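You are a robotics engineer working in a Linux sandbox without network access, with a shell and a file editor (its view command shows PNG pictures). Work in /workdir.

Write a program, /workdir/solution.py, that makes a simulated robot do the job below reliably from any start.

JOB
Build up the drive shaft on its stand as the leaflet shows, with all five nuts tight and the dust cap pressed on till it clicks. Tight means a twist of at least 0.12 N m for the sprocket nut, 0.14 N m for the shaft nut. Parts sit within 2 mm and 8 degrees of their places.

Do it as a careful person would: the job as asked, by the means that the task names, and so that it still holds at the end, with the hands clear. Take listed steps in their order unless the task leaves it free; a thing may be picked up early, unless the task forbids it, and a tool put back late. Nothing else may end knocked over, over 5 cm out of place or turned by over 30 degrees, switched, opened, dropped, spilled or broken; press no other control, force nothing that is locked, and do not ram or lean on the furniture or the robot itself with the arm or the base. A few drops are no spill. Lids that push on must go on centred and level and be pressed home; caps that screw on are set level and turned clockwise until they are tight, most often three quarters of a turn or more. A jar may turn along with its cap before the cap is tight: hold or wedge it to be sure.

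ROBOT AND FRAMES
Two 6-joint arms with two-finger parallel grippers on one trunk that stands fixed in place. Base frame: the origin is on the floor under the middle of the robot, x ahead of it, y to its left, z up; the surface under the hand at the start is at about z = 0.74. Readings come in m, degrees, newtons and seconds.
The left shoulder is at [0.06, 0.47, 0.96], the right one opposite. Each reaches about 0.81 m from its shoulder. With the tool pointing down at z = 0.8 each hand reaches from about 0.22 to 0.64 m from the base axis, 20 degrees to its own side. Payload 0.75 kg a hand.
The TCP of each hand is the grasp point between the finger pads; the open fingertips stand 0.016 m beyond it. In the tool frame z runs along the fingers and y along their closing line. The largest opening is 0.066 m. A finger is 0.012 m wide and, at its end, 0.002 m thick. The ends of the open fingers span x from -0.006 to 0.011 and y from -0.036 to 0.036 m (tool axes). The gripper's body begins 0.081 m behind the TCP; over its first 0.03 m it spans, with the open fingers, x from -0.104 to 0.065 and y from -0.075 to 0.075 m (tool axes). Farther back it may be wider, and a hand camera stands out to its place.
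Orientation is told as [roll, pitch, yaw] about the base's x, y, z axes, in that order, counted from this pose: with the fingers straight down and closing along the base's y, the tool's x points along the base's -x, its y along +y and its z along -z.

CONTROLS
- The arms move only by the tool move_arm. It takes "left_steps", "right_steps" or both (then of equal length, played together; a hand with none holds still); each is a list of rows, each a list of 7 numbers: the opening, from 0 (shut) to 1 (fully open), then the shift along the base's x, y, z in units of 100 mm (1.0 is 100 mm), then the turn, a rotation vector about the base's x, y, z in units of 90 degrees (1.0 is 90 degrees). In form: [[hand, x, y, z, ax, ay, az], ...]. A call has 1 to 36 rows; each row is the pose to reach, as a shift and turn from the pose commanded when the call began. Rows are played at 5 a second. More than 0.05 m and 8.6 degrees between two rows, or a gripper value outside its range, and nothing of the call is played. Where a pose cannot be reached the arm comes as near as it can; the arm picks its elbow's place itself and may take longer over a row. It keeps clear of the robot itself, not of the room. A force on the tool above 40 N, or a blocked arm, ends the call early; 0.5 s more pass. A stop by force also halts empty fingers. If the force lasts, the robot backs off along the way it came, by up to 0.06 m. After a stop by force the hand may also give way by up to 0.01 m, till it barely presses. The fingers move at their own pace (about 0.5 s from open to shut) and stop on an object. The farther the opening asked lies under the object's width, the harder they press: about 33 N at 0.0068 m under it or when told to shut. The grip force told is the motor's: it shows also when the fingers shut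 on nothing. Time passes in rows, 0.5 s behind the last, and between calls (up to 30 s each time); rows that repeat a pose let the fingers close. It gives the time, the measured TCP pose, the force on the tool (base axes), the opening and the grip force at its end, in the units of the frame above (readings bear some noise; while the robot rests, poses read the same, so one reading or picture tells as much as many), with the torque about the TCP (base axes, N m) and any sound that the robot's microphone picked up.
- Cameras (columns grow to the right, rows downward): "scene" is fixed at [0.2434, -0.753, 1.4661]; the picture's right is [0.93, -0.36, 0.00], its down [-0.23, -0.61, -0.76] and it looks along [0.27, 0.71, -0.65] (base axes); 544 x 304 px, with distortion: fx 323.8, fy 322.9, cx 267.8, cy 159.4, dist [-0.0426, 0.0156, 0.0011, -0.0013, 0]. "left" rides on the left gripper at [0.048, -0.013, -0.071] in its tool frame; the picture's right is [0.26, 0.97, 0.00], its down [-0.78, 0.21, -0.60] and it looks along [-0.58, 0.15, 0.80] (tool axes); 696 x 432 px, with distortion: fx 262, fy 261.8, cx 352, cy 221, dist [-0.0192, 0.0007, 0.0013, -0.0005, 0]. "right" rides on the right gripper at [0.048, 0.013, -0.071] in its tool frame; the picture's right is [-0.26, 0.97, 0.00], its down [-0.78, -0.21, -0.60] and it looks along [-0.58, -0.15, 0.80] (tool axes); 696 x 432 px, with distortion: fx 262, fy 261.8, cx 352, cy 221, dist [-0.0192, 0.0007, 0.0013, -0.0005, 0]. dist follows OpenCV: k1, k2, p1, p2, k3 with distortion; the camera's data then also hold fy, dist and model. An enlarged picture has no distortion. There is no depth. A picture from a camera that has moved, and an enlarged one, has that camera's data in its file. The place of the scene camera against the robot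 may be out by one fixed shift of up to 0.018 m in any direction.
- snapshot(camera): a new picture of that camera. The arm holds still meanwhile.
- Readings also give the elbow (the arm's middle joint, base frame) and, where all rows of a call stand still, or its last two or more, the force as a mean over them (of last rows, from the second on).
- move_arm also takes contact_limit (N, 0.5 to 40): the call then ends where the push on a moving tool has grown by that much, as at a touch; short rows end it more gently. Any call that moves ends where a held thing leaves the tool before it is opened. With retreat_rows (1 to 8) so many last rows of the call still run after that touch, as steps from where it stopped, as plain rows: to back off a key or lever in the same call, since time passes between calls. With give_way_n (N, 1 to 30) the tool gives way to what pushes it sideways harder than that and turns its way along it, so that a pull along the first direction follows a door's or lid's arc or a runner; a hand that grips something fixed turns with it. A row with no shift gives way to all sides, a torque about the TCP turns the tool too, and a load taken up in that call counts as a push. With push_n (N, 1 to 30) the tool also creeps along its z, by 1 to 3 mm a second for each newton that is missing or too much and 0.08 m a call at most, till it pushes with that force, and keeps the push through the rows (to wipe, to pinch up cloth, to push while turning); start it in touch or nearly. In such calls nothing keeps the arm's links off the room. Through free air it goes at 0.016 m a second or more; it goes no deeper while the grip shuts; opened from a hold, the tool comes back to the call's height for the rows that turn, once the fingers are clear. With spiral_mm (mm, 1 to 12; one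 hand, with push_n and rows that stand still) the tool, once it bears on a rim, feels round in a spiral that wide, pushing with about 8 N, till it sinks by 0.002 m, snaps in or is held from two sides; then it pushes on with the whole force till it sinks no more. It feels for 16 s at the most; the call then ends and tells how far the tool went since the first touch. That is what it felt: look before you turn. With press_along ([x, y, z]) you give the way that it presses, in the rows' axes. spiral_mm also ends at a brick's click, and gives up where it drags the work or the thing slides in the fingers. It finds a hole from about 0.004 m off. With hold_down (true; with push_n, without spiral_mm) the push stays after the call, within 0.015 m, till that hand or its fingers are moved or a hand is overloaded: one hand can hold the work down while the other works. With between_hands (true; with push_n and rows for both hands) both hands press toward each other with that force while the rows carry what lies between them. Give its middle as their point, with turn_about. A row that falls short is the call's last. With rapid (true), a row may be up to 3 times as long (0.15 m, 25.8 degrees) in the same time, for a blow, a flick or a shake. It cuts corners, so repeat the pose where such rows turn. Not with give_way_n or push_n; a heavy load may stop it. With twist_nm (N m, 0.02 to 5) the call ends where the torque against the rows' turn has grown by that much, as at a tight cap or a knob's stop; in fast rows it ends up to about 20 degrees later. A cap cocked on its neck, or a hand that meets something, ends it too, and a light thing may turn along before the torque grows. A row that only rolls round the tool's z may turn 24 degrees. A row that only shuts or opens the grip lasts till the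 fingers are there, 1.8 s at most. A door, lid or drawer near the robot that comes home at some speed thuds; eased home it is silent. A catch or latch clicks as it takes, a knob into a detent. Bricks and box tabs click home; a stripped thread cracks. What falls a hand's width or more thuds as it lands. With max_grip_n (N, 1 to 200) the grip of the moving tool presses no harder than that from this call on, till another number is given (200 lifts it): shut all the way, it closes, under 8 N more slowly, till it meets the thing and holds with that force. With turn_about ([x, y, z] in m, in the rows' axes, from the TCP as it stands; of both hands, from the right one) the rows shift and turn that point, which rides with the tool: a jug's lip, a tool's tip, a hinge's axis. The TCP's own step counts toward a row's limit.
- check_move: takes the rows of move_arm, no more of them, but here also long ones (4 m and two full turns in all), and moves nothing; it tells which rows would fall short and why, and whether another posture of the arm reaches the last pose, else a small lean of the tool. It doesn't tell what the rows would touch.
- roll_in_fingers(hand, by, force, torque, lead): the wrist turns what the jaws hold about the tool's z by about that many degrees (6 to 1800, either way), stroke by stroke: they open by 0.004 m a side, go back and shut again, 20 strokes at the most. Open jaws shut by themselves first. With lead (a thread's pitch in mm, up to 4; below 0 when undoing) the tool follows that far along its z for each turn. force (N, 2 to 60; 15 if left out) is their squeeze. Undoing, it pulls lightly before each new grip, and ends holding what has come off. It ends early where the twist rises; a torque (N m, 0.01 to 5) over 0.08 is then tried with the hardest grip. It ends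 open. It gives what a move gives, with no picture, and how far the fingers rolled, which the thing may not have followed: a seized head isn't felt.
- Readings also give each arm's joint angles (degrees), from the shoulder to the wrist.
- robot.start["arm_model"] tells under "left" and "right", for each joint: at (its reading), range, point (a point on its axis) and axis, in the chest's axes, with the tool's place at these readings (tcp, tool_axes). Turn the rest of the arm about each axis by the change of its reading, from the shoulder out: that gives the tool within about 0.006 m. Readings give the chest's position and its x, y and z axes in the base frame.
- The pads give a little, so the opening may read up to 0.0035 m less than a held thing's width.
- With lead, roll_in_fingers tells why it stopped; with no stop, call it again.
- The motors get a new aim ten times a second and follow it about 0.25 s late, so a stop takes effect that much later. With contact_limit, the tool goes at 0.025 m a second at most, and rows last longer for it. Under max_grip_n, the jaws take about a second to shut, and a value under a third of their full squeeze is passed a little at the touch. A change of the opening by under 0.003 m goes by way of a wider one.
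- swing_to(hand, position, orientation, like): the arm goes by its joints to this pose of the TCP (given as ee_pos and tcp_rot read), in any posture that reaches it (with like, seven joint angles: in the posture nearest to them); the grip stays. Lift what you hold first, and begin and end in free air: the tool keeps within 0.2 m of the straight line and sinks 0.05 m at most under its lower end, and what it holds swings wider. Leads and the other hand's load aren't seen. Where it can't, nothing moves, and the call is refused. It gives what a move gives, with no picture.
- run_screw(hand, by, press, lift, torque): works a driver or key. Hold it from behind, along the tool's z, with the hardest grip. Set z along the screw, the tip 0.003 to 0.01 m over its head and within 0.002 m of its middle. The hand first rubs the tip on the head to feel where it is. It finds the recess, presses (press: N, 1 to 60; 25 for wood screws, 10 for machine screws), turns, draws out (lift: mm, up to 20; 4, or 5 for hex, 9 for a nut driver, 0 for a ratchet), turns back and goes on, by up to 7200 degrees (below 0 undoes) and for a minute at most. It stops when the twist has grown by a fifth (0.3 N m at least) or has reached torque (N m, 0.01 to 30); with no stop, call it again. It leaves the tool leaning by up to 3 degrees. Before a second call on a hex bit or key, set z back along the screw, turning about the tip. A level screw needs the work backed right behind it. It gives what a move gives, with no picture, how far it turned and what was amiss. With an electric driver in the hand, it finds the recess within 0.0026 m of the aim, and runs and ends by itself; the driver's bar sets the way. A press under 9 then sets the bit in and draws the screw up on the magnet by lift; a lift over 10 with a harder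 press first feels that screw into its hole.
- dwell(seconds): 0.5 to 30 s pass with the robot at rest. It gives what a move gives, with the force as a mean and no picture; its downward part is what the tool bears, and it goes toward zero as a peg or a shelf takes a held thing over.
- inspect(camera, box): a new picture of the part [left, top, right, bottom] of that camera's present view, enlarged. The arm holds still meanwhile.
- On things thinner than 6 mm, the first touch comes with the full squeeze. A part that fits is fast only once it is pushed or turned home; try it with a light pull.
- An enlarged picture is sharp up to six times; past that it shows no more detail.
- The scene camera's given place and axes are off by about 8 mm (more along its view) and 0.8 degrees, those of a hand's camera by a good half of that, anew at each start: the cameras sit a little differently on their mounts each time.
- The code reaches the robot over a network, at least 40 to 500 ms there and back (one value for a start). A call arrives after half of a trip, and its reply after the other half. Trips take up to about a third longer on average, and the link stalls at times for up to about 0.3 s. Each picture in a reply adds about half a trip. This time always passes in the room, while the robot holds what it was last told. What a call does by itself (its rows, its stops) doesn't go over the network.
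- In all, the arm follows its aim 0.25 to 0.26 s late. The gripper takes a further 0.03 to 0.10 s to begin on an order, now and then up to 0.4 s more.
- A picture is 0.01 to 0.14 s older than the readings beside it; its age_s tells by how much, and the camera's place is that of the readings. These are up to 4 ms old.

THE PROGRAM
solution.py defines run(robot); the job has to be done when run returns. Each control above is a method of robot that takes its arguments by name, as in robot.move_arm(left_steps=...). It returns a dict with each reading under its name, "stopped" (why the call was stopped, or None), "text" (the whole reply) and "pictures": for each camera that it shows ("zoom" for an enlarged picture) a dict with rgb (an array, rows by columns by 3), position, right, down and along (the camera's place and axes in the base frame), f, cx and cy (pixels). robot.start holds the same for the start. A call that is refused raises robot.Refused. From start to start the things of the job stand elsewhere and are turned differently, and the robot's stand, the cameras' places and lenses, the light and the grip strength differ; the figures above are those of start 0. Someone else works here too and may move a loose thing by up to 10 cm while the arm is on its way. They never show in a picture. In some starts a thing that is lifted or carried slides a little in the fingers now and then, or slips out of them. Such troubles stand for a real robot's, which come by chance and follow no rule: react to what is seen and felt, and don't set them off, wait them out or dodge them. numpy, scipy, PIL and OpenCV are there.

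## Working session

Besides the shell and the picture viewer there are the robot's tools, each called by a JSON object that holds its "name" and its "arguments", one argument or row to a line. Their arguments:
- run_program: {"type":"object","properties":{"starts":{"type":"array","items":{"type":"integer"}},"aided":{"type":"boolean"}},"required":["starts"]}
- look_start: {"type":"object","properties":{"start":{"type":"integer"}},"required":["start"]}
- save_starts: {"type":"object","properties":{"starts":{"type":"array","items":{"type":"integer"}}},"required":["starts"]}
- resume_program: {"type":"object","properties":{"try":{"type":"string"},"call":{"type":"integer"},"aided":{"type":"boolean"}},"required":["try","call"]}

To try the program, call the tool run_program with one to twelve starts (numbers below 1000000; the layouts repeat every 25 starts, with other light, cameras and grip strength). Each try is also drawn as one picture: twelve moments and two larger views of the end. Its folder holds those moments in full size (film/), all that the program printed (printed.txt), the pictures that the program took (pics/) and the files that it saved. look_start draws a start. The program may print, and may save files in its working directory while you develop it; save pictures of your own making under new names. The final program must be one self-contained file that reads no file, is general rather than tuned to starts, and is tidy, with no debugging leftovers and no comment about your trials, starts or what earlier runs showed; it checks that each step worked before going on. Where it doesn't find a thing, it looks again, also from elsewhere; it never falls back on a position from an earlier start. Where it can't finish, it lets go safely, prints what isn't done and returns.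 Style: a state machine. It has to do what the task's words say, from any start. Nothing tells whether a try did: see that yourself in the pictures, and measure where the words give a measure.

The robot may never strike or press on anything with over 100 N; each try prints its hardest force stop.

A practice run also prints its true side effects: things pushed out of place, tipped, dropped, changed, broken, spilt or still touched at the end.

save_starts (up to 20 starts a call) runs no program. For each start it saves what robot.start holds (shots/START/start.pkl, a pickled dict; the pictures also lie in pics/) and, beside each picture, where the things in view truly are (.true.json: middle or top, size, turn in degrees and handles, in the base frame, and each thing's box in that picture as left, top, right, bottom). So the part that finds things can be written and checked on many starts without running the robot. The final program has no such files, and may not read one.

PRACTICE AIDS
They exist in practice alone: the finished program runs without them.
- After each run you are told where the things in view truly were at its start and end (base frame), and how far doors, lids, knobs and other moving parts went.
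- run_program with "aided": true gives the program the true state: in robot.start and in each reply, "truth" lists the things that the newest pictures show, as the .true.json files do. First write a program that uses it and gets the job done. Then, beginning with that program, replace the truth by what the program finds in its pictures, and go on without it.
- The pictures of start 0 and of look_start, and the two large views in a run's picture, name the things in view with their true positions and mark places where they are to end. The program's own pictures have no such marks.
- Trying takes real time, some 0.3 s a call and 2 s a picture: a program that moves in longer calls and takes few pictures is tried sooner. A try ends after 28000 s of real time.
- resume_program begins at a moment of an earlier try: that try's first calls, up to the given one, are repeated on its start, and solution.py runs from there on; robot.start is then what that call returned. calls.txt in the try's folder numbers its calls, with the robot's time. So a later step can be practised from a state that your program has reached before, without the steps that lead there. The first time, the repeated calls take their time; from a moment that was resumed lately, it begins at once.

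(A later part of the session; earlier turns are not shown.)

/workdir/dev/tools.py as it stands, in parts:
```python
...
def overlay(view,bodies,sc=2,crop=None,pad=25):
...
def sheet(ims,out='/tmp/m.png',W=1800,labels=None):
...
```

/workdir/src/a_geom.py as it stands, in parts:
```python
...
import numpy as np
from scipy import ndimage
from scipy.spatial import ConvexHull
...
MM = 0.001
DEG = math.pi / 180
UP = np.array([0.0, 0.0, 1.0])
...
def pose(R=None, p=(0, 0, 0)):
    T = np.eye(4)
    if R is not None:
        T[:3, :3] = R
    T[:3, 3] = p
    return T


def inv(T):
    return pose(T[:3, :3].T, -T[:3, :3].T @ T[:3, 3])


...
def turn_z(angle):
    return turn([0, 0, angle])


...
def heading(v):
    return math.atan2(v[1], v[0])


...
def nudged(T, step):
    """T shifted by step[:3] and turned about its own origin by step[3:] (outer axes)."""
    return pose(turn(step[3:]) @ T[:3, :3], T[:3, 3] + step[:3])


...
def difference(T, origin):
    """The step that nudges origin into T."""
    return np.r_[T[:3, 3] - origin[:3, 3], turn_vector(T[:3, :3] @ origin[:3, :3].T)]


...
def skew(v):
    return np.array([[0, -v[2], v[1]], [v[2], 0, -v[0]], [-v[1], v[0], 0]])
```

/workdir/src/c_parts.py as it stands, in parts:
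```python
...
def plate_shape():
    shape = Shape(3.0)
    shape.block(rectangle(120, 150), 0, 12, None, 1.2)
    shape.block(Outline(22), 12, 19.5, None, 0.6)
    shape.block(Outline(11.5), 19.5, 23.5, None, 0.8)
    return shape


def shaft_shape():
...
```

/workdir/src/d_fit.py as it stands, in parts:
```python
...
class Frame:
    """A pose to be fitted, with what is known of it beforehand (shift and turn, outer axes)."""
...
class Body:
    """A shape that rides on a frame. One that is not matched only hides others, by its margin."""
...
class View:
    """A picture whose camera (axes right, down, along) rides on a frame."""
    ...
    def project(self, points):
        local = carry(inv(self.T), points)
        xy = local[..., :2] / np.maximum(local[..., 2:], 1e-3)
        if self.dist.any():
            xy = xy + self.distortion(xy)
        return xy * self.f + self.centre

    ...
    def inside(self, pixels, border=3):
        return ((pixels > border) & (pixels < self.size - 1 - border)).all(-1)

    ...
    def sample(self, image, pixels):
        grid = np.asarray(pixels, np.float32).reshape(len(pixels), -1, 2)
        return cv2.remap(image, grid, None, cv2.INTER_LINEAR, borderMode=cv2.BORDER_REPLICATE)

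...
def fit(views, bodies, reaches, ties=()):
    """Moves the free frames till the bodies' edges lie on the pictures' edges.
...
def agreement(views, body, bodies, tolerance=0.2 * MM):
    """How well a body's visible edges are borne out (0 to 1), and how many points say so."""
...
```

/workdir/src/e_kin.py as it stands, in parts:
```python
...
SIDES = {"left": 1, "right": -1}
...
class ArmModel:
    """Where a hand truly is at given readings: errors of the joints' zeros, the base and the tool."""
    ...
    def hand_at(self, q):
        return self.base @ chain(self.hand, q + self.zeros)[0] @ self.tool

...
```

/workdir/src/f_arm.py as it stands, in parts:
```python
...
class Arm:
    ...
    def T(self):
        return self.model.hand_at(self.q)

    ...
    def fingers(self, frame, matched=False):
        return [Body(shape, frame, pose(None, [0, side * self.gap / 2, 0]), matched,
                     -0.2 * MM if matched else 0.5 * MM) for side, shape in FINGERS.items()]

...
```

```bash
cd /workdir && cat src/f_arm.py dev/tools.py dev/x3.py dev/mk.sh
```

```text
# ----------------------------------------------------------------------------
# Driving an arm. Each joint sticks within a band, so its aim has to lead it
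# ----------------------------------------------------------------------------

STICKING = np.array([0.2, 0.8, 0.33, 0.12, 0.12, 0.08]) * DEG
FULL_OPENING = 66 * MM
FINGERS = {side: finger_shape(side) for side in (-1, 1)}


class Trouble(Exception):
    """A step did not work; the state machine decides what comes next."""


class Arm:
    def __init__(self, robot, hand):
        self.robot, self.hand, self.model = robot, hand, ArmModel(hand)
        self.mount = self.told_mount = nominal_mount(hand)
        self.note(robot.start)
        self.aim = self.q.copy()
        self.lead = np.array([-STICKING, STICKING])
        self.way = np.zeros(6)
        self.opening = 1.0

    def note(self, reply):
        self.reply, self.q = reply, read_joints(reply, self.hand)
        self.refine(read_hand(reply, self.hand))
        self.gap = reply[self.hand + "_finger_gap"]
        self.squeeze = reply[self.hand + "_grasp_force"]
        self.force = np.array(reply.get(self.hand + "_mean force", reply[self.hand + "_ft_force"]))
        self.torque = np.array(reply[self.hand + "_wrist_torque"])

    def refine(self, told):
        """The joint angles are told coarsely; a told pose of the hand gives them more finely."""
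        J = jacobian(self.hand, self.q) * np.array([1, 1, 1, 0.3, 0.3, 0.3])[:, None]
        miss = difference(told, chain(self.hand, self.q)[0]) * [1, 1, 1, 0.3, 0.3, 0.3]
        self.q = self.q + np.linalg.solve(J.T @ J + 1e-5 * np.eye(6), J.T @ miss)

    @property
    def T(self):
        return self.model.hand_at(self.q)

    def joints_for(self, T, near=None):
        q = self.model.joints_for(T, self.q if near is None else near)
        if q is None:
            raise Trouble(f"the {self.hand} arm cannot reach {T[:3, 3].round(3)}")
        return q

    def leading(self, way):
        return self.lead.mean(0) + way * (self.lead[1] - self.lead[0]) / 2

    def send(self, aims, openings=None, **options):
        """Plays joint aims as rows; tells why the robot stopped early, if it did."""
        openings = [self.opening] * len(aims) if openings is None else openings
        steps, last = [], self.aim
        for aim, opening in zip(aims, openings):
            size = difference(self.tool_pose(aim), self.tool_pose(last))
            count = math.ceil(max(norm(size[:3]) / 0.046, norm(size[3:]) / (8.2 * DEG), 1))
            steps += [(last + (aim - last) * (k + 1) / count, opening) for k in range(count)]
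            last = aim
        for first in range(0, len(steps), 36):
            origin, part = self.tool_pose(self.aim), steps[first:first + 36]
            rows = [[float(opening), *(difference(self.tool_pose(aim), origin) * ([10] * 3 + [2 / math.pi] * 3))]
                    for aim, opening in part]
            self.note(self.robot.move_arm(**{self.hand + "_steps": rows}, **options))
            self.aim, self.opening = part[-1]
            if self.reply["stopped"]:
                self.way = np.zeros(6)
                self.aim = self.q + self.leading(self.way)
                return self.reply["stopped"]
        return None

    def tool_pose(self, q):
        return chain(self.hand, q)[0] @ inv(TCP_TO_HAND)

    def follow(self, path, learn=True, **options):
        """Moves through these joint angles, one a row, and learns from where the joints come to rest."""
        path, start, before = np.array(path), self.q, self.way.copy()
        aims = []
        for k, q in enumerate(path):
            ahead = path[min(k + 2, len(path) - 1)] - (path[k - 1] if k else start)
            self.way = np.where(np.abs(ahead) > 0.025 * DEG, np.sign(ahead), self.way)
            if k == 0 and (self.way != before)[:3].any() and np.abs(path[-1] - start).max() < 15 * DEG:
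                aims.append(start + self.leading(0.8 * self.way))
            aims.append(q + self.leading(self.way))
        asked = path[-1] - start
        self.way = np.where(np.abs(asked) > 0.025 * DEG, self.way, 0.5 * self.way)
        aims[-1] = path[-1] + self.leading(self.way)
        stopped = self.send(aims, **options)
        if learn and not stopped:
            self.learn(asked, path[-1] - self.q, before)
        return stopped

    def learn(self, asked, missing, before):
        size = np.abs(asked).max()
        for j in np.flatnonzero(np.abs(self.way) == 1):
            change = float(np.clip(missing[j], -2.5 * DEG, 2.5 * DEG))
            if size < 2 * DEG and abs(change) < 0.3 * DEG:
                change *= 0.55
            self.lead[:, j] += change
            if size < 3 * DEG and self.way[j] != before[j] and j < 3:
                width = np.clip(self.lead[1, j] - self.lead[0, j] + 0.6 * change * self.way[j],
                                1.2 * STICKING[j], 3 * STICKING[j])
                side = int(self.way[j] > 0)
                self.lead[1 - side, j] = self.lead[side, j] - width * self.way[j]

    def straight(self, T, pace=0.025, start=None, near=None):
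        """The joint angles along a straight way to T, gentle at both ends; pace is the longest step."""
        start, q = self.T if start is None else start, self.q if near is None else near
        step = difference(T, start)
        path = []
        for share in eased(max(norm(step[:3]) / pace, norm(step[3:]) / (6.5 * DEG))):
            q = self.joints_for(nudged(start, share * step), q)
            path.append(q)
        return path

    def sweep(self, q):
        """The joint angles along a turn of all joints to q."""
        size = difference(chain(self.hand, q)[0], chain(self.hand, self.q)[0])
        rows = max(norm(size[:3]) / 0.04, norm(size[3:]) / (8 * DEG), np.abs(q - self.q).max() / (12 * DEG))
        return [self.q + share * (q - self.q) for share in eased(rows)]

    def move(self, T, pace=0.025, within=None, **options):
        stopped = self.follow(self.straight(T, pace), **options)
        if within and not stopped:
            self.settle(T, within)
        return stopped

    def settle(self, T, within, height=1.3):
        """Corrects till the hand rests this near to T, mostly by the joints that stick least."""
        weight = 1 / np.array([1, 1, height, 9, 9, 9]) / within
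        for _ in range(6):
            miss = difference(T, self.T) * weight
            if norm(miss[:2]) < 1 and np.abs(miss[2:]).max() < 1:
                return True
            J = jacobian(self.hand, self.q + self.model.zeros) * weight[:, None]
            options = []
            for held in ([], [1], [2], [1, 2]):
                free = [j for j in range(6) if j not in held]
                step = np.zeros(6)
                step[free] = np.linalg.solve(J[:, free].T @ J[:, free] + np.eye(len(free)) / (2 * DEG) ** 2,
                                             J[:, free].T @ miss)
                turning_back = sum(step[j] * self.way[j] < 0 for j in (1, 2))
                options.append((norm(miss - J @ step) ** 2 + 0.1 * len(free) + 0.25 * turning_back, step))
            if self.follow([self.q + min(options, key=lambda option: option[0])[1]]):
                break
        return False

    def set_gap(self, gap, **options):
        opening = float(np.clip(gap / FULL_OPENING, 0, 1))
        self.send([self.aim] * 2, [opening] * 2, **options)

    def rest(self, seconds):
        self.note(self.robot.dwell(seconds=seconds))

    def frame(self):
        return Frame(self.T, 1.5 * MM, 0.35 * DEG)

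    def fingers(self, frame, matched=False):
        return [Body(shape, frame, pose(None, [0, side * self.gap / 2, 0]), matched,
                     -0.2 * MM if matched else 0.5 * MM) for side, shape in FINGERS.items()]

    def look(self, centre=None, radius=None):
        """A picture from the hand's camera, enlarged about a sphere if one is given; its frame is the hand's."""
        if centre is None:
            picture = dict(self.robot.snapshot(camera=self.hand)["pictures"][self.hand])
            picture.update(cx=picture["cx"] - 0.5, cy=picture["cy"] - 0.5)
        else:
            wide = View(self.robot.start["pictures"][self.hand], self.frame(), self.mount)
            middle = wide.project(centre)
            oblique = 1 + 0.6 * norm((middle - wide.centre) / wide.f) ** 2
            share = np.clip(radius * wide.scale_at(centre) * oblique / (wide.size[1] / 2), 1 / 6, 1)
            half = share * wide.size / 2
            middle = np.clip(middle, half, wide.size - half)
            box = np.r_[middle - half, middle + half].round()
            picture = self.robot.inspect(camera=self.hand, box=[int(x) for x in box])["pictures"]["zoom"]
        self.refine(read_camera(picture) @ inv(self.told_mount))
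        view = View(picture, self.frame(), self.mount)
        view.arm, view.q, view.fingers, view.picture = self, self.q, self.fingers(view.frame), picture
        return view

    def measure_mount(self):
        """Finds how the camera sits on the hand from the look of the fingers."""
        self.set_gap(0.6 * FULL_OPENING)
        view = self.look(self.T[:3, 3], 0.034)
        fingers = self.fingers(Frame(np.eye(4)), matched=True)
        view.offset, results = np.eye(4), []
        for shift in itertools.product((-4 * MM, 4 * MM), repeat=3):
            view.frame = Frame(self.told_mount, 5 * MM, 0.35 * DEG)
            view.frame.T = shifted(self.told_mount, shift)
            fit([view], fingers, np.array([6, 4, 2, 1, 0.5]) * MM)
            results.append((np.mean([agreement([view], body, fingers)[0] for body in fingers]), view.frame.T))
        score, mount = max(results, key=lambda result: result[0])
        self.set_gap(FULL_OPENING)
        if score > 0.45:
            self.mount = mount
        return score > 0.45


def eased(rows):
    """Shares of a way, one a row, for so many full steps and a gentle start and end."""
    count = max(1, math.ceil(rows + min(rows, 2.0) * 0.75))
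    speeds = np.minimum(np.minimum(np.arange(count), np.arange(count)[::-1]) + 1.0, 2.5)
    return np.cumsum(speeds) / speeds.sum()


def hand_pose(place, azimuth, lean=0.0):
    """The fingers point down, leaned out toward azimuth, and close across that direction."""
    return pose(turn_z(azimuth) @ turn_y(-lean) @ TOOL_DOWN, place)
import json,glob,os,pickle,sys
from PIL import Image
def load_src(ns,pat='/workdir/src/[a-y]_*.py'):
    for f in sorted(glob.glob(pat)):
        exec(compile(open(f).read(),f,'exec'),ns)
load_src(globals())
np.set_printoptions(precision=3,suppress=True,linewidth=170)
def pic(path):
    if not path.endswith('.png'): path=glob.glob(path+'*.png')[0]
    d=json.load(open(path[:-4]+'.json')); d['rgb']=np.array(Image.open(path).convert('RGB')); return d
def camT(d):
    R=np.array([d['right'],d['down'],d['along']],float).T
    u,_,v=np.linalg.svd(R); return pose(u@v,d['position'])
def overlay(view,bodies,sc=2,crop=None,pad=25):
    im=cv2.resize(view.rgb,None,fx=sc,fy=sc,interpolation=cv2.INTER_CUBIC); allp=[]
    cols=[(255,0,255),(0,255,255),(255,255,0),(0,255,0),(255,128,0)]
    for k,b in enumerate([b for b in bodies if b.matched]):
        P,px,n,_=visible_edges(view,b,bodies); allp.append(px)
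        for p in px: cv2.circle(im,tuple(int(round(x)) for x in ((p+0.5)*sc-0.5)*16),12,cols[k%5],-1,cv2.LINE_AA,4)
    if crop:
        A=np.vstack(allp)
        if len(A):
            lo=np.maximum(A.min(0)-pad,0)*sc; hi=(A.max(0)+pad)*sc
            im=im[int(lo[1]):int(hi[1]),int(lo[0]):int(hi[0])]
    return im
def sheet(ims,out='/tmp/m.png',W=1800,labels=None):
    x=y=rh=0;pos=[];w=0
    for i in ims:
        if x+i.shape[1]>W and x>0: x=0;y+=rh;rh=0
        pos.append((x,y)); x+=i.shape[1]; rh=max(rh,i.shape[0]); w=max(w,x)
    M=np.zeros((y+rh,w,3),np.uint8)
    for k,(i,(x,y)) in enumerate(zip(ims,pos)):
        M[y:y+i.shape[0],x:x+i.shape[1]]=i
        if labels: cv2.putText(M,str(labels[k]),(x+3,y+14),0,0.45,(255,255,0),1,cv2.LINE_AA)
    Image.fromarray(M).save(out)
import pickle
SURVEY=[(0.33,0.36,1.00,-15,0),(0.50,0.40,1.00,-5,0),(0.46,0.17,1.00,-25,0),(0.30,0.10,1.00,-20,0),(0.33,0.20,0.93,-30,15),(0.40,0.22,1.0,-40,30),(0.42,0.27,0.98,-80,5),(0.36,0.06,0.97,5,15)]
def run(robot):
    arms={h:Arm(robot,h) for h in SIDES}; log=[]
    def at(h,x,y,z,az,lean): return hand_pose([x,y*SIDES[h],z],az*DEG*SIDES[h],lean*DEG)
    for h,o in (('left','right'),('right','left')):
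        a=arms[h]; b=arms[o]; b.follow(b.sweep(b.joints_for(at(o,.3,.45,1.03,0,0))))
        for k,s in enumerate(SURVEY):
            T=at(h,*s); st=a.follow(a.sweep(a.joints_for(T)))
            if k==0: print(a.measure_mount(),difference(a.mount,a.told_mount).round(4))
            v=a.look(); log.append((h,a.q,a.mount,a.gap,v.picture)); print(h,k,st,(difference(T,a.T)[:3]*1e3).round(1),(a.q/DEG).round())
        if h=='left':
            rng=np.random.default_rng(0); T0=at(h,.52,.14,.97,-35,35); a.follow(a.sweep(a.joints_for(T0)))
            for k in range(14):
                T=shifted(T0,rng.normal(size=3)*(.002 if k%2 else .012)); a.move(T); E=[difference(T,a.T)]
                while norm(E[-1][:3])>.0005 and len(E)<7: a.follow([a.joints_for(T)]); E.append(difference(T,a.T))
                print((E[0][:3]*1e3).round(1),[round(norm(e[:3])*1e3,1) for e in E],round(norm(E[-1][3:])/DEG,2),((a.lead[1]-a.lead[0])/2/DEG).round(2))
    pickle.dump(log,open('log.pkl','wb'))
#!/bin/sh
# dev/mk.sh [extra files]: concatenate production modules and extras into solution.py
cd /workdir; if [ $# -gt 0 ]; then cat src/[a-y]_*.py "$@" > solution.py; else cat src/[a-z]_*.py > solution.py; fi; python3 -m py_compile solution.py
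```

View /workdir/start0/pics/000_scene.png

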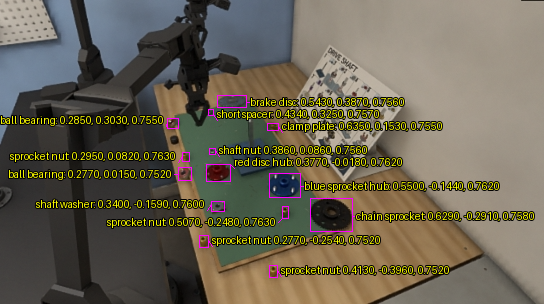

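```bash
cd /workdir && cat dev/gcal.py && cat /tmp/c4.py && ls runs/013_start0 runs/013_start0/pics | head -60 && cat shots/0/pics/*scene.true.json | head -c 1500
```

```text
exec(open('/workdir/dev/tools.py').read())
from scipy.spatial import cKDTree
def gcal(make,P,items,frames,reaches,fixed=(),sig=1.0):
    """items: (view, fn(shapes)->bodies); frames: list of free Frames; make(**P)->shapes"""
    P=dict(P); P0=dict(P); keys=[k for k in P if k not in fixed]; slot={id(f):slice(6*k,6*k+6) for k,f in enumerate(frames)}; n=6*len(frames); N=n+len(keys)
    for reach in reaches:
        S=make(**P); Sk=[make(**{**P,k:P[k]+1e-4}) for k in keys]; rows=[]
        for v,fn in items:
            B=fn(S); Bk=[fn(s) for s in Sk]
            for bi,b in enumerate(B):
                if not b.matched: continue
                pts,px,nr,gr=visible_edges(v,b,B)
                if not len(pts): continue
                eye=carry(inv(b.T),v.T[:3,3]); E0=carry(b.T,b.shape.edges(eye)[0]); idx=cKDTree(E0).query(pts)[1]
                J=np.zeros((len(pts),N))
                for f,sg in ((b.frame,1),(v.frame,-1)):
                    if id(f) in slot: J[:,slot[id(f)]]+=sg*pose_jacobian(pts,gr,f)
                for j,bk in enumerate(Bk):
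                    if bk[bi].shape is b.shape and np.allclose(bk[bi].T,b.T,atol=1e-12): continue
                    E1=carry(bk[bi].T,bk[bi].shape.edges(eye)[0])
                    if len(E1)==len(E0): J[:,n+j]=((E1-E0)[idx]*gr).sum(1)/1e-4
                span=float(np.clip(reach*v.scale_at(pts.mean(0)),2.5,70))
                rows.append((J,*edges_across(v,px,nr,span),np.tile([span,.6],(len(pts),1))))
        J,pl,st,w=(np.vstack(c) for c in zip(*rows))
        pr,pu=prior_terms(frames,slot,()); prior=np.zeros((N,N)); prior[:n,:n]=pr; prior[n:,n:]=np.eye(len(keys))/sig**2
        pull=np.r_[pu,[(P0[k]-P[k])/sig**2 for k in keys]]; step=np.zeros(N)
        for share in np.geomspace(.45,.16,7):
            width=np.maximum(w[:,:1]*share,w[:,1:])
            m=st*np.exp(-.5*((pl-(J@step)[:,None])/width)**2); m/=(m.sum(1,keepdims=True)+.12)*(2*width)**2
            H=prior+J.T@(J*m.sum(1,keepdims=True)); step=np.linalg.solve(H,pull+J.T@(m*pl).sum(1))
        for f in frames: f.T=nudged(f.T,step[slot[id(f)]])
        for j,k in enumerate(keys): P[k]+=step[n+j]
    sd=np.sqrt(np.diag(np.linalg.inv(H)))[n:]
    print({k:(round(float(P[k]),2),round(float(s),2)) for k,s in zip(keys,sd)})
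    return P
def toolT(r,h): return pose(Rotation.from_euler('xyz',r[h+'_tcp_rot'],degrees=True).as_matrix()@np.diag([-1.,1,-1]),r[h+'_ee_pos'])
U=np.array([1e3,1e3,1e3,57.3,57.3,57.3])
exec(open('/workdir/dev/calib.py').read())
SH={'ball bearing':bearing_shape(),'short spacer':ring_shape(12.5,12,8.8,.5,.8),'long spacer':ring_shape(12.5,22,8.8,.5,.8),'clamp plate':clamp_shape(),'red disc hub':hub_shape(37,31,3,13.5,1.2),'blue sprocket hub':hub_shape(47,38,4,21,1),'brake disc':disc_shape(),'chain sprocket':sprocket_shape(),'sprocket nut':nut_shape(17.3,25,4.4,4.6),'shaft washer':ring_shape(17,3,6.4,.4,0),'shaft nut':nut_shape(19,10,6.4)}
def truth(s):
    T={}
    for c in ('scene','left','right'):
        for t in json.load(open(f'/workdir/shots/{s}/pics/000_{c}.true.json'))['things']: T[(t['name'],tuple(t['centre']))]=t
    return list(T.values())
def flat_bodies(s):
    W=Frame(np.eye(4)); out=[]
    for t in truth(s):
        if t['tilt']==0:
            y=t['yaw']+(90 if 'hub' in t['name'] or 'nut' in t['name'] else 0)
            z=0.7405 if t['foot_top_z'][0]<0.745 else 0.751 if t['foot_top_z'][0]<0.755 else 0.759
            out.append(Body(SH[t['name']],W,pose(turn_z(y*DEG),t['centre'][:2]+[z])))
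    return out
if __name__=='__main__':
    B=flat_bodies(1); Q='runs/006_start1/pics/'; ims=[]; cams={}
    for p,h in (('004','l'),('011','l'),('029','r')):
        d=pic(Q+p); T0=camT(d); best=None
        e=np.array([.02,.04,6.5*DEG]) * [1,-1,1] if h=='l' else np.array([.06,.035,3.5*DEG])
        for k in range(12):
            T=turned_about(T0,T0[:3,3]+T0[:3,2]*.087,e+np.random.randn(3)*.012*(k>0)); f=Frame(T,.01,.05); v=View(d,f)
            fit([v],B,(.012,.008,.005,.003,.002,.001)); a=np.mean([agreement([v],b,B)[0] for b in B])
            if best is None or a>best[0]: best=(a,v)
        v=best[1]; print(p,best[0],difference(v.T,T0)*[1e3,1e3,1e3,57.3,57.3,57.3]); cams[p]=v.T; ims.append(overlay(v,B,1.2))
    pickle.dump(cams,open('/tmp/cams.pkl','wb')); sheet(ims)
runs/013_start0:
calls.txt
film
film.png
log.pkl
pics
printed.txt
solution.py

runs/013_start0/pics:
000_left.json
000_left.png
000_right.json
000_right.png
000_scene.json
000_scene.png
005_zoom.json
005_zoom.png
007_left.json
007_left.png
009_left.json
009_left.png
012_left.json
012_left.png
014_left.json
014_left.png
016_left.json
016_left.png
019_left.json
019_left.png
021_left.json
021_left.png
024_left.json
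024_left.png
144_zoom.json
144_zoom.png
146_right.json
146_right.png
148_right.json
148_right.png
150_right.json
150_right.png
153_right.json
153_right.png
155_right.json
155_right.png
157_right.json
157_right.png
159_right.json
159_right.png
162_right.json
162_right.png
{"time_s": 0.0, "things": [{"name": "ball bearing", "centre": [0.277, 0.015, 0.752], "size": [0.04, 0.04, 0.012], "yaw": 47.0, "tilt": 21, "foot_top_z": [0.737, 0.768], "box": [178, 167, 191, 180]}, {"name": "short spacer", "centre": [0.377, 0.263, 0.757], "size": [0.025, 0.025, 0.012], "yaw": -17.0, "tilt": 0, "foot_top_z": [0.751, 0.763]}, {"name": "red disc hub", "centre": [0.377, -0.018, 0.762], "size": [0.074, 0.074, 0.022], "yaw": 9.0, "tilt": 0, "foot_top_z": [0.751, 0.773], "box": [206, 164, 230, 181]}, {"name": "brake disc", "centre": [0.543, 0.387, 0.756], "size": [0.118, 0.118, 0.015], "yaw": 122.0, "tilt": 8, "foot_top_z": [0.737, 0.775], "box": [217, 95, 246, 107]}, {"name": "clamp plate", "centre": [0.635, 0.153, 0.755], "size": [0.044, 0.044, 0.012], "yaw": -107.0, "tilt": 27, "foot_top_z": [0.737, 0.773], "box": [267, 123, 278, 130]}, {"name": "long spacer", "centre": [0.393, 0.385, 0.756], "size": [0.025, 0.025, 0.022], "yaw": 50.0, "tilt": 31, "foot_top_z": [0.737, 0.774]}, {"name": "ball bearing", "centre": [0.285, 0.303, 0.755], "size": [0.04, 0.04, 0.012], "yaw": -113.0, "tilt": 30, "foot_top_z": [0.737, 0.774], "box": [167, 118, 178, 128]}, {"name": "short spacer", "centre": [0.434, 0.325, 0.757], "size": [0.025, 0.025, 0.012], "yaw": 99.0, "tilt": 0, "foot_top_z": [0.751, 0.763], "box": [208, 109, 213, 115]}, {"name": "blue sprocket hub", "centre": [0.55, -0.144, 0.762], "size": [0.094, 0.094, 0.022], "yaw": -71.0, "tilt": 0, "foot_top_z": [0.751, 0.773
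```

```bash
cd /workdir && python3 - <<'E'
exec(open('dev/tools.py').read())
log=pickle.load(open('runs/013_start0/log.pkl','rb'))
ims=[l[4]['rgb'] for l in log]
sheet([ims[k] for k in (2,3,6,11)],W=1400)
E
```

```text
(no output)
```

View /tmp/m.png

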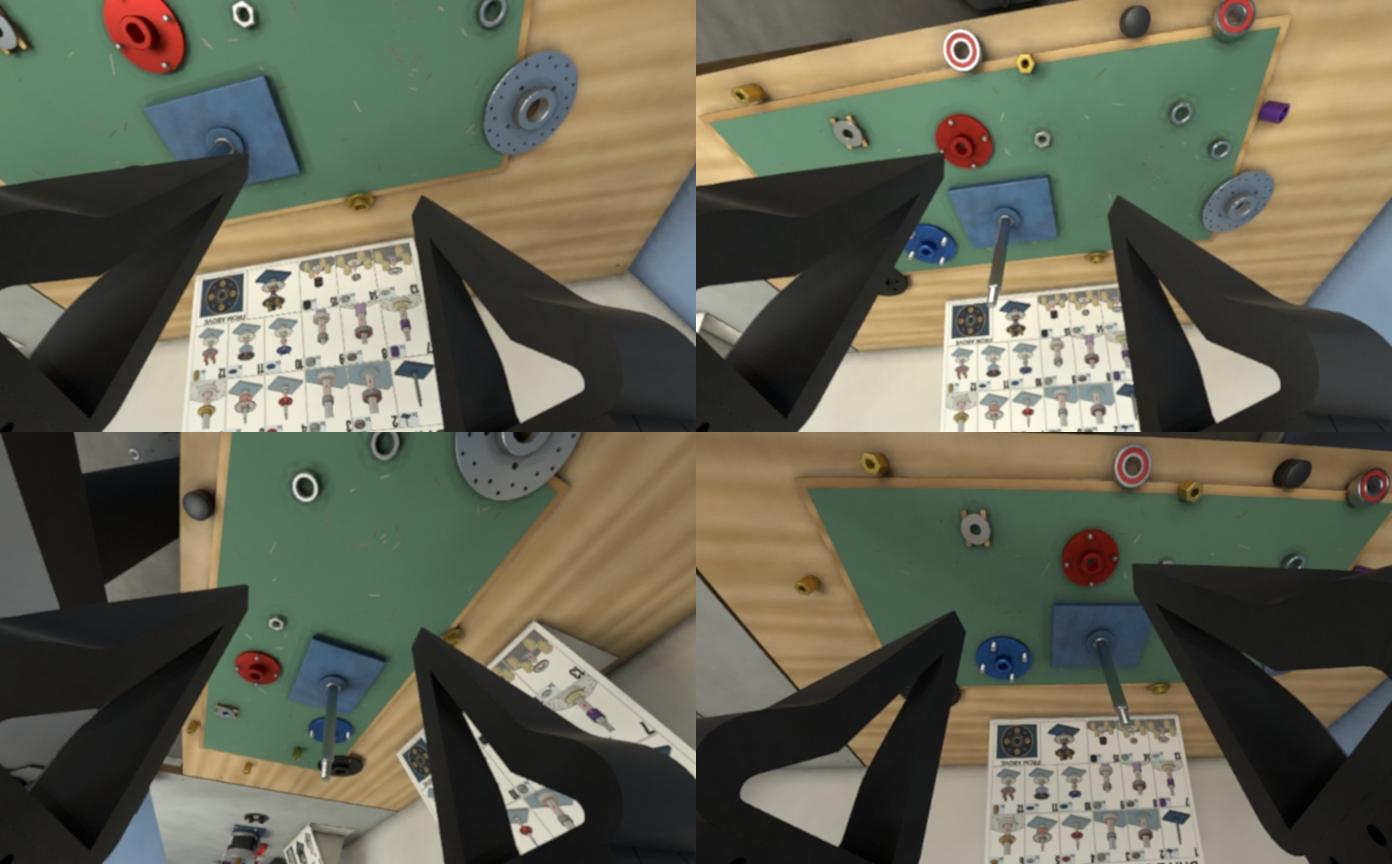

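```bash
cd /workdir && cat > src/g_stand.py <<'E'


# ----------------------------------------------------------------------------
# The stand, which also serves as the gauge on which both arms are calibrated
# ----------------------------------------------------------------------------

TABLE_TOP, MAT_TOP = 0.740, 0.751
PLATE, SHAFT = plate_shape(), shaft_shape()


def plan_view(view, low, high, height, cell):
    """The picture laid flat on a level: its colours, which cells it shows, and the cells' places."""
    x, y = np.meshgrid(np.arange(low[0], high[0], cell), np.arange(low[1], high[1], cell), indexing="ij")
    places = np.dstack([x, y, np.full(x.shape, height)])
    pixels = view.project(places)
    ahead = (places - view.T[:3, 3]) @ view.T[:3, 2] > 0.05
    return view.sample(view.rgb, pixels).astype(np.float32), view.inside(pixels) & ahead, places


def spot_plate(view):
    """Where the picture shows a blue patch of the plate's size."""
    cell = 4 * MM
    colours, shown, places = plan_view(view, (0.25, -0.35), (0.8, 0.4), MAT_TOP + 12 * MM, cell)
    red, green, blue = np.moveaxis(colours, -1, 0)
    bluish = (shown & (blue > 1.12 * green) & (blue > 1.45 * red)).astype(np.float32)
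    inner = cv2.blur(bluish, (round(0.15 / cell), round(0.12 / cell)))
    outer = cv2.blur(bluish, (round(0.21 / cell), round(0.18 / cell)))
    score = cv2.GaussianBlur(1.5 * inner - outer, (0, 0), 2)
    return places[np.unravel_index(score.argmax(), score.shape)] * [1, 1, 0] + MAT_TOP * UP


class Stand:
    """The stand's pose (its foot on the mat), and the hands' poses as sighted against it."""

    def __init__(self, arms):
        self.arms, self.T, self.flats, self.sightings = arms, None, 0.0, []

    def bodies(self, frame=None):
        frame = frame or Frame(self.T)
        return [Body(PLATE, frame), Body(SHAFT, frame, pose(turn_z(self.flats)))]

    def point(self, height):
        return self.T[:3, 3] + height * UP

    def sight(self, view, doubt, guess=None):
        """Fits the view to the stand; doubt is how far off the stand may appear. Tells the agreement."""
        stand, hand = self.T if guess is None else guess, view.frame.T
        centre = stand[:3, 3] + 0.03 * UP
        results = []
        for spin in (0, -1, 1) if doubt > 10 * MM else (0,):
            frame = Frame(pose(stand[:3, :3], centre), doubt, doubt / 0.25)
            frame.T = nudged(frame.T, np.array([0, 0, 0, 0, 0, spin * doubt / 0.25]))
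            plate, shaft = (Body(b.shape, frame, pose(None, -0.03 * UP) @ b.offset) for b in self.bodies())
            bodies = [plate, shaft, *view.fingers]
            fixed, view.frame.free, shaft.matched = view.frame.free, False, False
            fit([view], bodies, np.geomspace(max(doubt, 4 * MM), 2 * MM, 5))
            shaft.matched = True
            fit([view], bodies, np.array([6, 3, 1.5, 0.8, 0.8]) * MM)
            results.append((min(agreement([view], body, bodies, 0.4 * MM)[0] for body in (plate, shaft)), frame))
            view.frame.free = fixed
        score, frame = max(results, key=lambda result: result[0])
        if score > 0.25:
            seen = frame.T @ pose(None, -0.03 * UP)
            self.T = pose(turn_z(heading(seen[:, 0])), [*seen[:2, 3], MAT_TOP]) if self.T is None else self.T
            lever = np.eye(6)
            lever[:3, 3:] = -skew(hand[:3, 3] - frame.T[:3, 3])
            covariance = 2 * lever @ frame.covariance @ lever.T + np.diag([0.4 * MM] * 3 + [0.1 * DEG] * 3) ** 2
            self.sightings.append((view.arm, view.q, inv(seen) @ hand, np.linalg.inv(np.linalg.cholesky(covariance))))
            self.calibrate()
        return score

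    def calibrate(self):
        """Finds the arms' errors and the stand's place that explain all sightings best."""
        arms = list(self.arms.values())

        def unpack(x):
            models = {arm: ArmModel(arm.hand, x[18 * k:18 * k + 18] * ArmModel.SPREAD) for k, arm in enumerate(arms)}
            return models, pose(turn_z(x[-1] * 5 * DEG), [*x[-3:-1] * 0.1, MAT_TOP])

        def misses(x):
            models, stand = unpack(x)
            rows = [weight @ difference(stand @ seen, models[arm].hand_at(q))
                    for arm, q, seen, weight in self.sightings]
            return np.concatenate([row / (1 + row @ row / 25) ** 0.25 for row in rows] + [x[:-3], 0.2 * x[-1:]])

        x = np.r_[np.concatenate([arm.model.errors / ArmModel.SPREAD for arm in arms]),
                  self.T[:2, 3] / 0.1, heading(self.T[:, 0]) / (5 * DEG)]
        models, self.T = unpack(least_squares(misses, x, max_nfev=8, ftol=1e-3).x)
        for arm in arms:
            arm.model = models[arm]
E
sed -i 's/^from scipy import ndimage/from scipy import ndimage\nfrom scipy.optimize import least_squares/' src/a_geom.py
cat > /tmp/t1.py <<'E'
exec(open('/workdir/dev/tools.py').read())
import time
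class FakeArm(Arm):
    def __init__(s,h): s.hand=h; s.model=ArmModel(h); s.gap=.066
def mkview(a,q,mount,gap,p):
    a.q=q; a.gap=gap; a.mount=mount; v=View(p,a.frame(),mount); v.arm,v.q,v.fingers,v.picture=a,q,a.fingers(v.frame),p; return v
if __name__=='__main__':
  log=pickle.load(open('runs/013_start0/log.pkl','rb'))
  arms={h:FakeArm(h) for h in SIDES}; S=Stand(arms); ims=[]; n={h:0 for h in SIDES}
  for k in (3,7,6,4,5,2,0,11,15,14,12,13,10,8):
    h,q,m,g,p=log[k]; v=mkview(arms[h],q,m,g,p); t=time.time()
    if n[h]==0: sc=S.sight(v,.025,pose(None,spot_plate(v)))
    else: sc=S.sight(v,.02 if n[h]<3 else .008)
    n[h]+=1; v=mkview(arms[h],q,m,g,p)
    print(k,round(sc,2),S.T[:3,3],round(heading(S.T[:,0])/DEG,2),(arms[h].model.zeros/DEG).round(2),round(time.time()-t,2))
  for a,q,seen,w in S.sightings: print(a.hand,(difference(S.T@seen,a.model.hand_at(q))*[1e3,1e3,1e3,57.3,57.3,57.3]).round(2),(np.sqrt(np.diag(np.linalg.inv(w.T@w)))*[1e3,1e3,1e3,57.3,57.3,57.3]).round(2))
  for k in (3,7,6,4,11,15,14,12):
    h,q,m,g,p=log[k]; v=mkview(arms[h],q,m,g,p); ims.append(overlay(v,S.bodies()+v.fingers,2,True))
  sheet(ims)
E
python3 /tmp/t1.py
```

```text
Traceback (most recent call last):
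  File "/tmp/t1.py", line 12, in <module>
    if n[h]==0: sc=S.sight(v,.025,pose(None,spot_plate(v)))
                   ~~~~~~~^^^^^^^^^^^^^^^^^^^^^^^^^^^^^^^^^
  File "/workdir/src/g_stand.py", line 53, in sight
    plate, shaft = (Body(b.shape, frame, pose(None, -0.03 * UP) @ b.offset) for b in self.bodies())
                                                                                     ~~~~~~~~~~~^^
  File "/workdir/src/g_stand.py", line 39, in bodies
    frame = frame or Frame(self.T)
                     ~~~~~^^^^^^^^
  File "/workdir/src/d_fit.py", line 11, in __init__
    self.T, self.prior = T.copy(), T.copy()
                         ^^^^^^
AttributeError: 'NoneType' object has no attribute 'copy'
```

View /tmp/m.png

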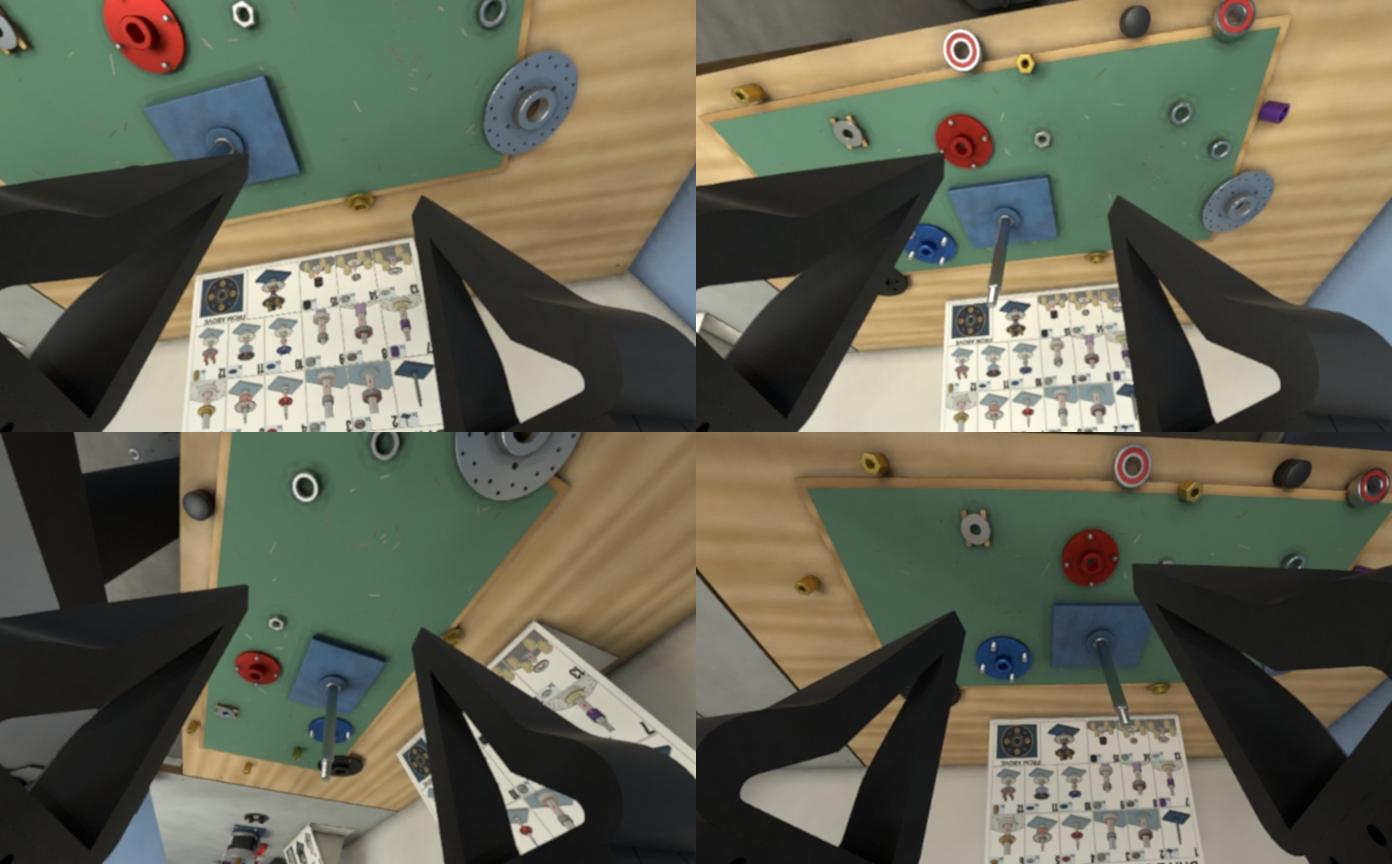

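```bash
cd /workdir && python3 - <<'E'
import re
p='src/d_fit.py'; s=open(p).read()
s=s.replace('''        self.T, self.prior = T.copy(), T.copy()
        spread = np.array''','''        self.T = T.copy()
        self.loosen(shift, tilt, spin, height)

    def loosen(self, shift=0.0, tilt=0.0, spin=None, height=None):
        self.prior = self.T.copy()
        spread = np.array''')
open(p,'w').write(s)
p='src/f_arm.py'; s=open(p).read()
s=s.replace('''    def frame(self):
        return Frame(self.T, 1.5 * MM, 0.35 * DEG)

''','').replace('self.frame()','Frame(self.T)')
open(p,'w').write(s)
p='src/g_stand.py'; s=open(p).read()
s=s.replace("for b in self.bodies())\n","for b in self.bodies(frame))\n")
s=s.replace("fixed, view.frame.free, shaft.matched = view.frame.free, False, False","shaft.matched = False").replace("            view.frame.free = fixed\n","")
open(p,'w').write(s)
E
sed -i 's/a.frame()/Frame(a.T)/' /tmp/t1.py; cp /tmp/t1.py dev/t1.py; python3 /tmp/t1.py
```

```text
3 0.4 [0.505 0.025 0.751] 2.47 [-0.01  0.14  0.04  1.55 -0.41 -0.  ] 0.28
7 0.32 [0.505 0.014 0.751] 0.2 [ 0.03  0.48 -0.16  1.63 -0.93  2.38] 0.27
6 0.35 [0.505 0.015 0.751] 0.39 [ 0.04  0.18  0.14  1.48 -0.9   2.28] 0.28
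4 0.43 [0.505 0.015 0.751] 0.35 [ 0.01  0.22  0.26  1.46 -1.05  2.28] 0.14
5 0.43 [0.505 0.015 0.751] 0.4 [-0.01  0.23  0.24  1.48 -0.97  2.21] 0.15
2 0.29 [0.504 0.015 0.751] 0.5 [-0.01  0.13  0.36  1.44 -1.01  2.18] 0.17
0 0.0 [0.504 0.015 0.751] 0.5 [-0.01  0.13  0.36  1.44 -1.01  2.18] 0.01
11 0.37 [0.503 0.013 0.751] 0.37 [ 1.    0.16 -0.5  -0.79 -2.32  4.72] 0.43
15 0.34 [0.505 0.016 0.751] 0.6 [ 0.85  0.56 -0.67 -0.66 -2.9   4.38] 0.35
14 0.33 [0.506 0.016 0.751] 0.71 [ 0.82  0.35 -0.42 -0.66 -3.12  4.27] 0.3
12 0.41 [0.506 0.017 0.751] 0.78 [ 0.82  0.41 -0.28 -0.69 -3.34  4.23] 0.2
13 0.37 [0.506 0.016 0.751] 0.73 [ 0.88  0.37 -0.31 -0.72 -3.23  4.35] 0.22
10 0.32 [0.506 0.016 0.751] 0.67 [ 0.91  0.33 -0.25 -0.71 -3.26  4.38] 0.24
8 0.0 [0.506 0.016 0.751] 0.67 [ 0.91  0.33 -0.25 -0.71 -3.26  4.38] 0.01
left [ 0.89 -1.15  0.76  0.09  0.18  0.25] [1.66 1.4  1.39 0.19 0.34 0.35]
left [-0.95  0.13 -1.29 -0.06 -0.32  0.1 ] [1.19 0.84 0.82 0.15 0.29 0.28]
left [ 0.25 -0.75  1.03  0.25 -0.06 -0.13] [1.86 1.83 1.83 0.4  0.21 0.39]
left [ 0.25  0.47  2.01  0.15  0.26 -0.13] [1.93 1.83 1.91 0.32 0.34 0.5 ]
left [ 0.62 -1.49  1.26  0.34  0.27  0.13] [1.39 1.54 1.7  0.34 0.24 0.31]
left [ 1.57 -1.33  1.84  0.37  0.34 -0.13] [2.75 2.14 2.78 0.6  0.65 0.29]
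right [ 0.62  0.66  1.73 -0.14  0.22 -0.09] [1.72 1.62 1.42 0.21 0.33 0.4 ]
right [ 0.43 -0.34 -1.37  0.13 -0.03 -0.02] [1.34 0.89 0.88 0.16 0.32 0.28]
right [-0.46  1.03  1.29 -0.26 -0.02 -0.12] [1.98 1.73 1.93 0.38 0.21 0.39]
right [-1.45 -0.98  0.64  0.14 -0.04 -0.03] [2.22 2.11 2.52 0.44 0.42 0.51]
right [ 0.11  1.19  1.44 -0.27  0.18 -0.11] [1.77 1.52 3.13 0.43 0.39 0.3 ]
right [ 1.54  2.24  2.86 -0.66  0.32  0.12] [2.6  2.06 2.73 0.57 0.58 0.28]
```

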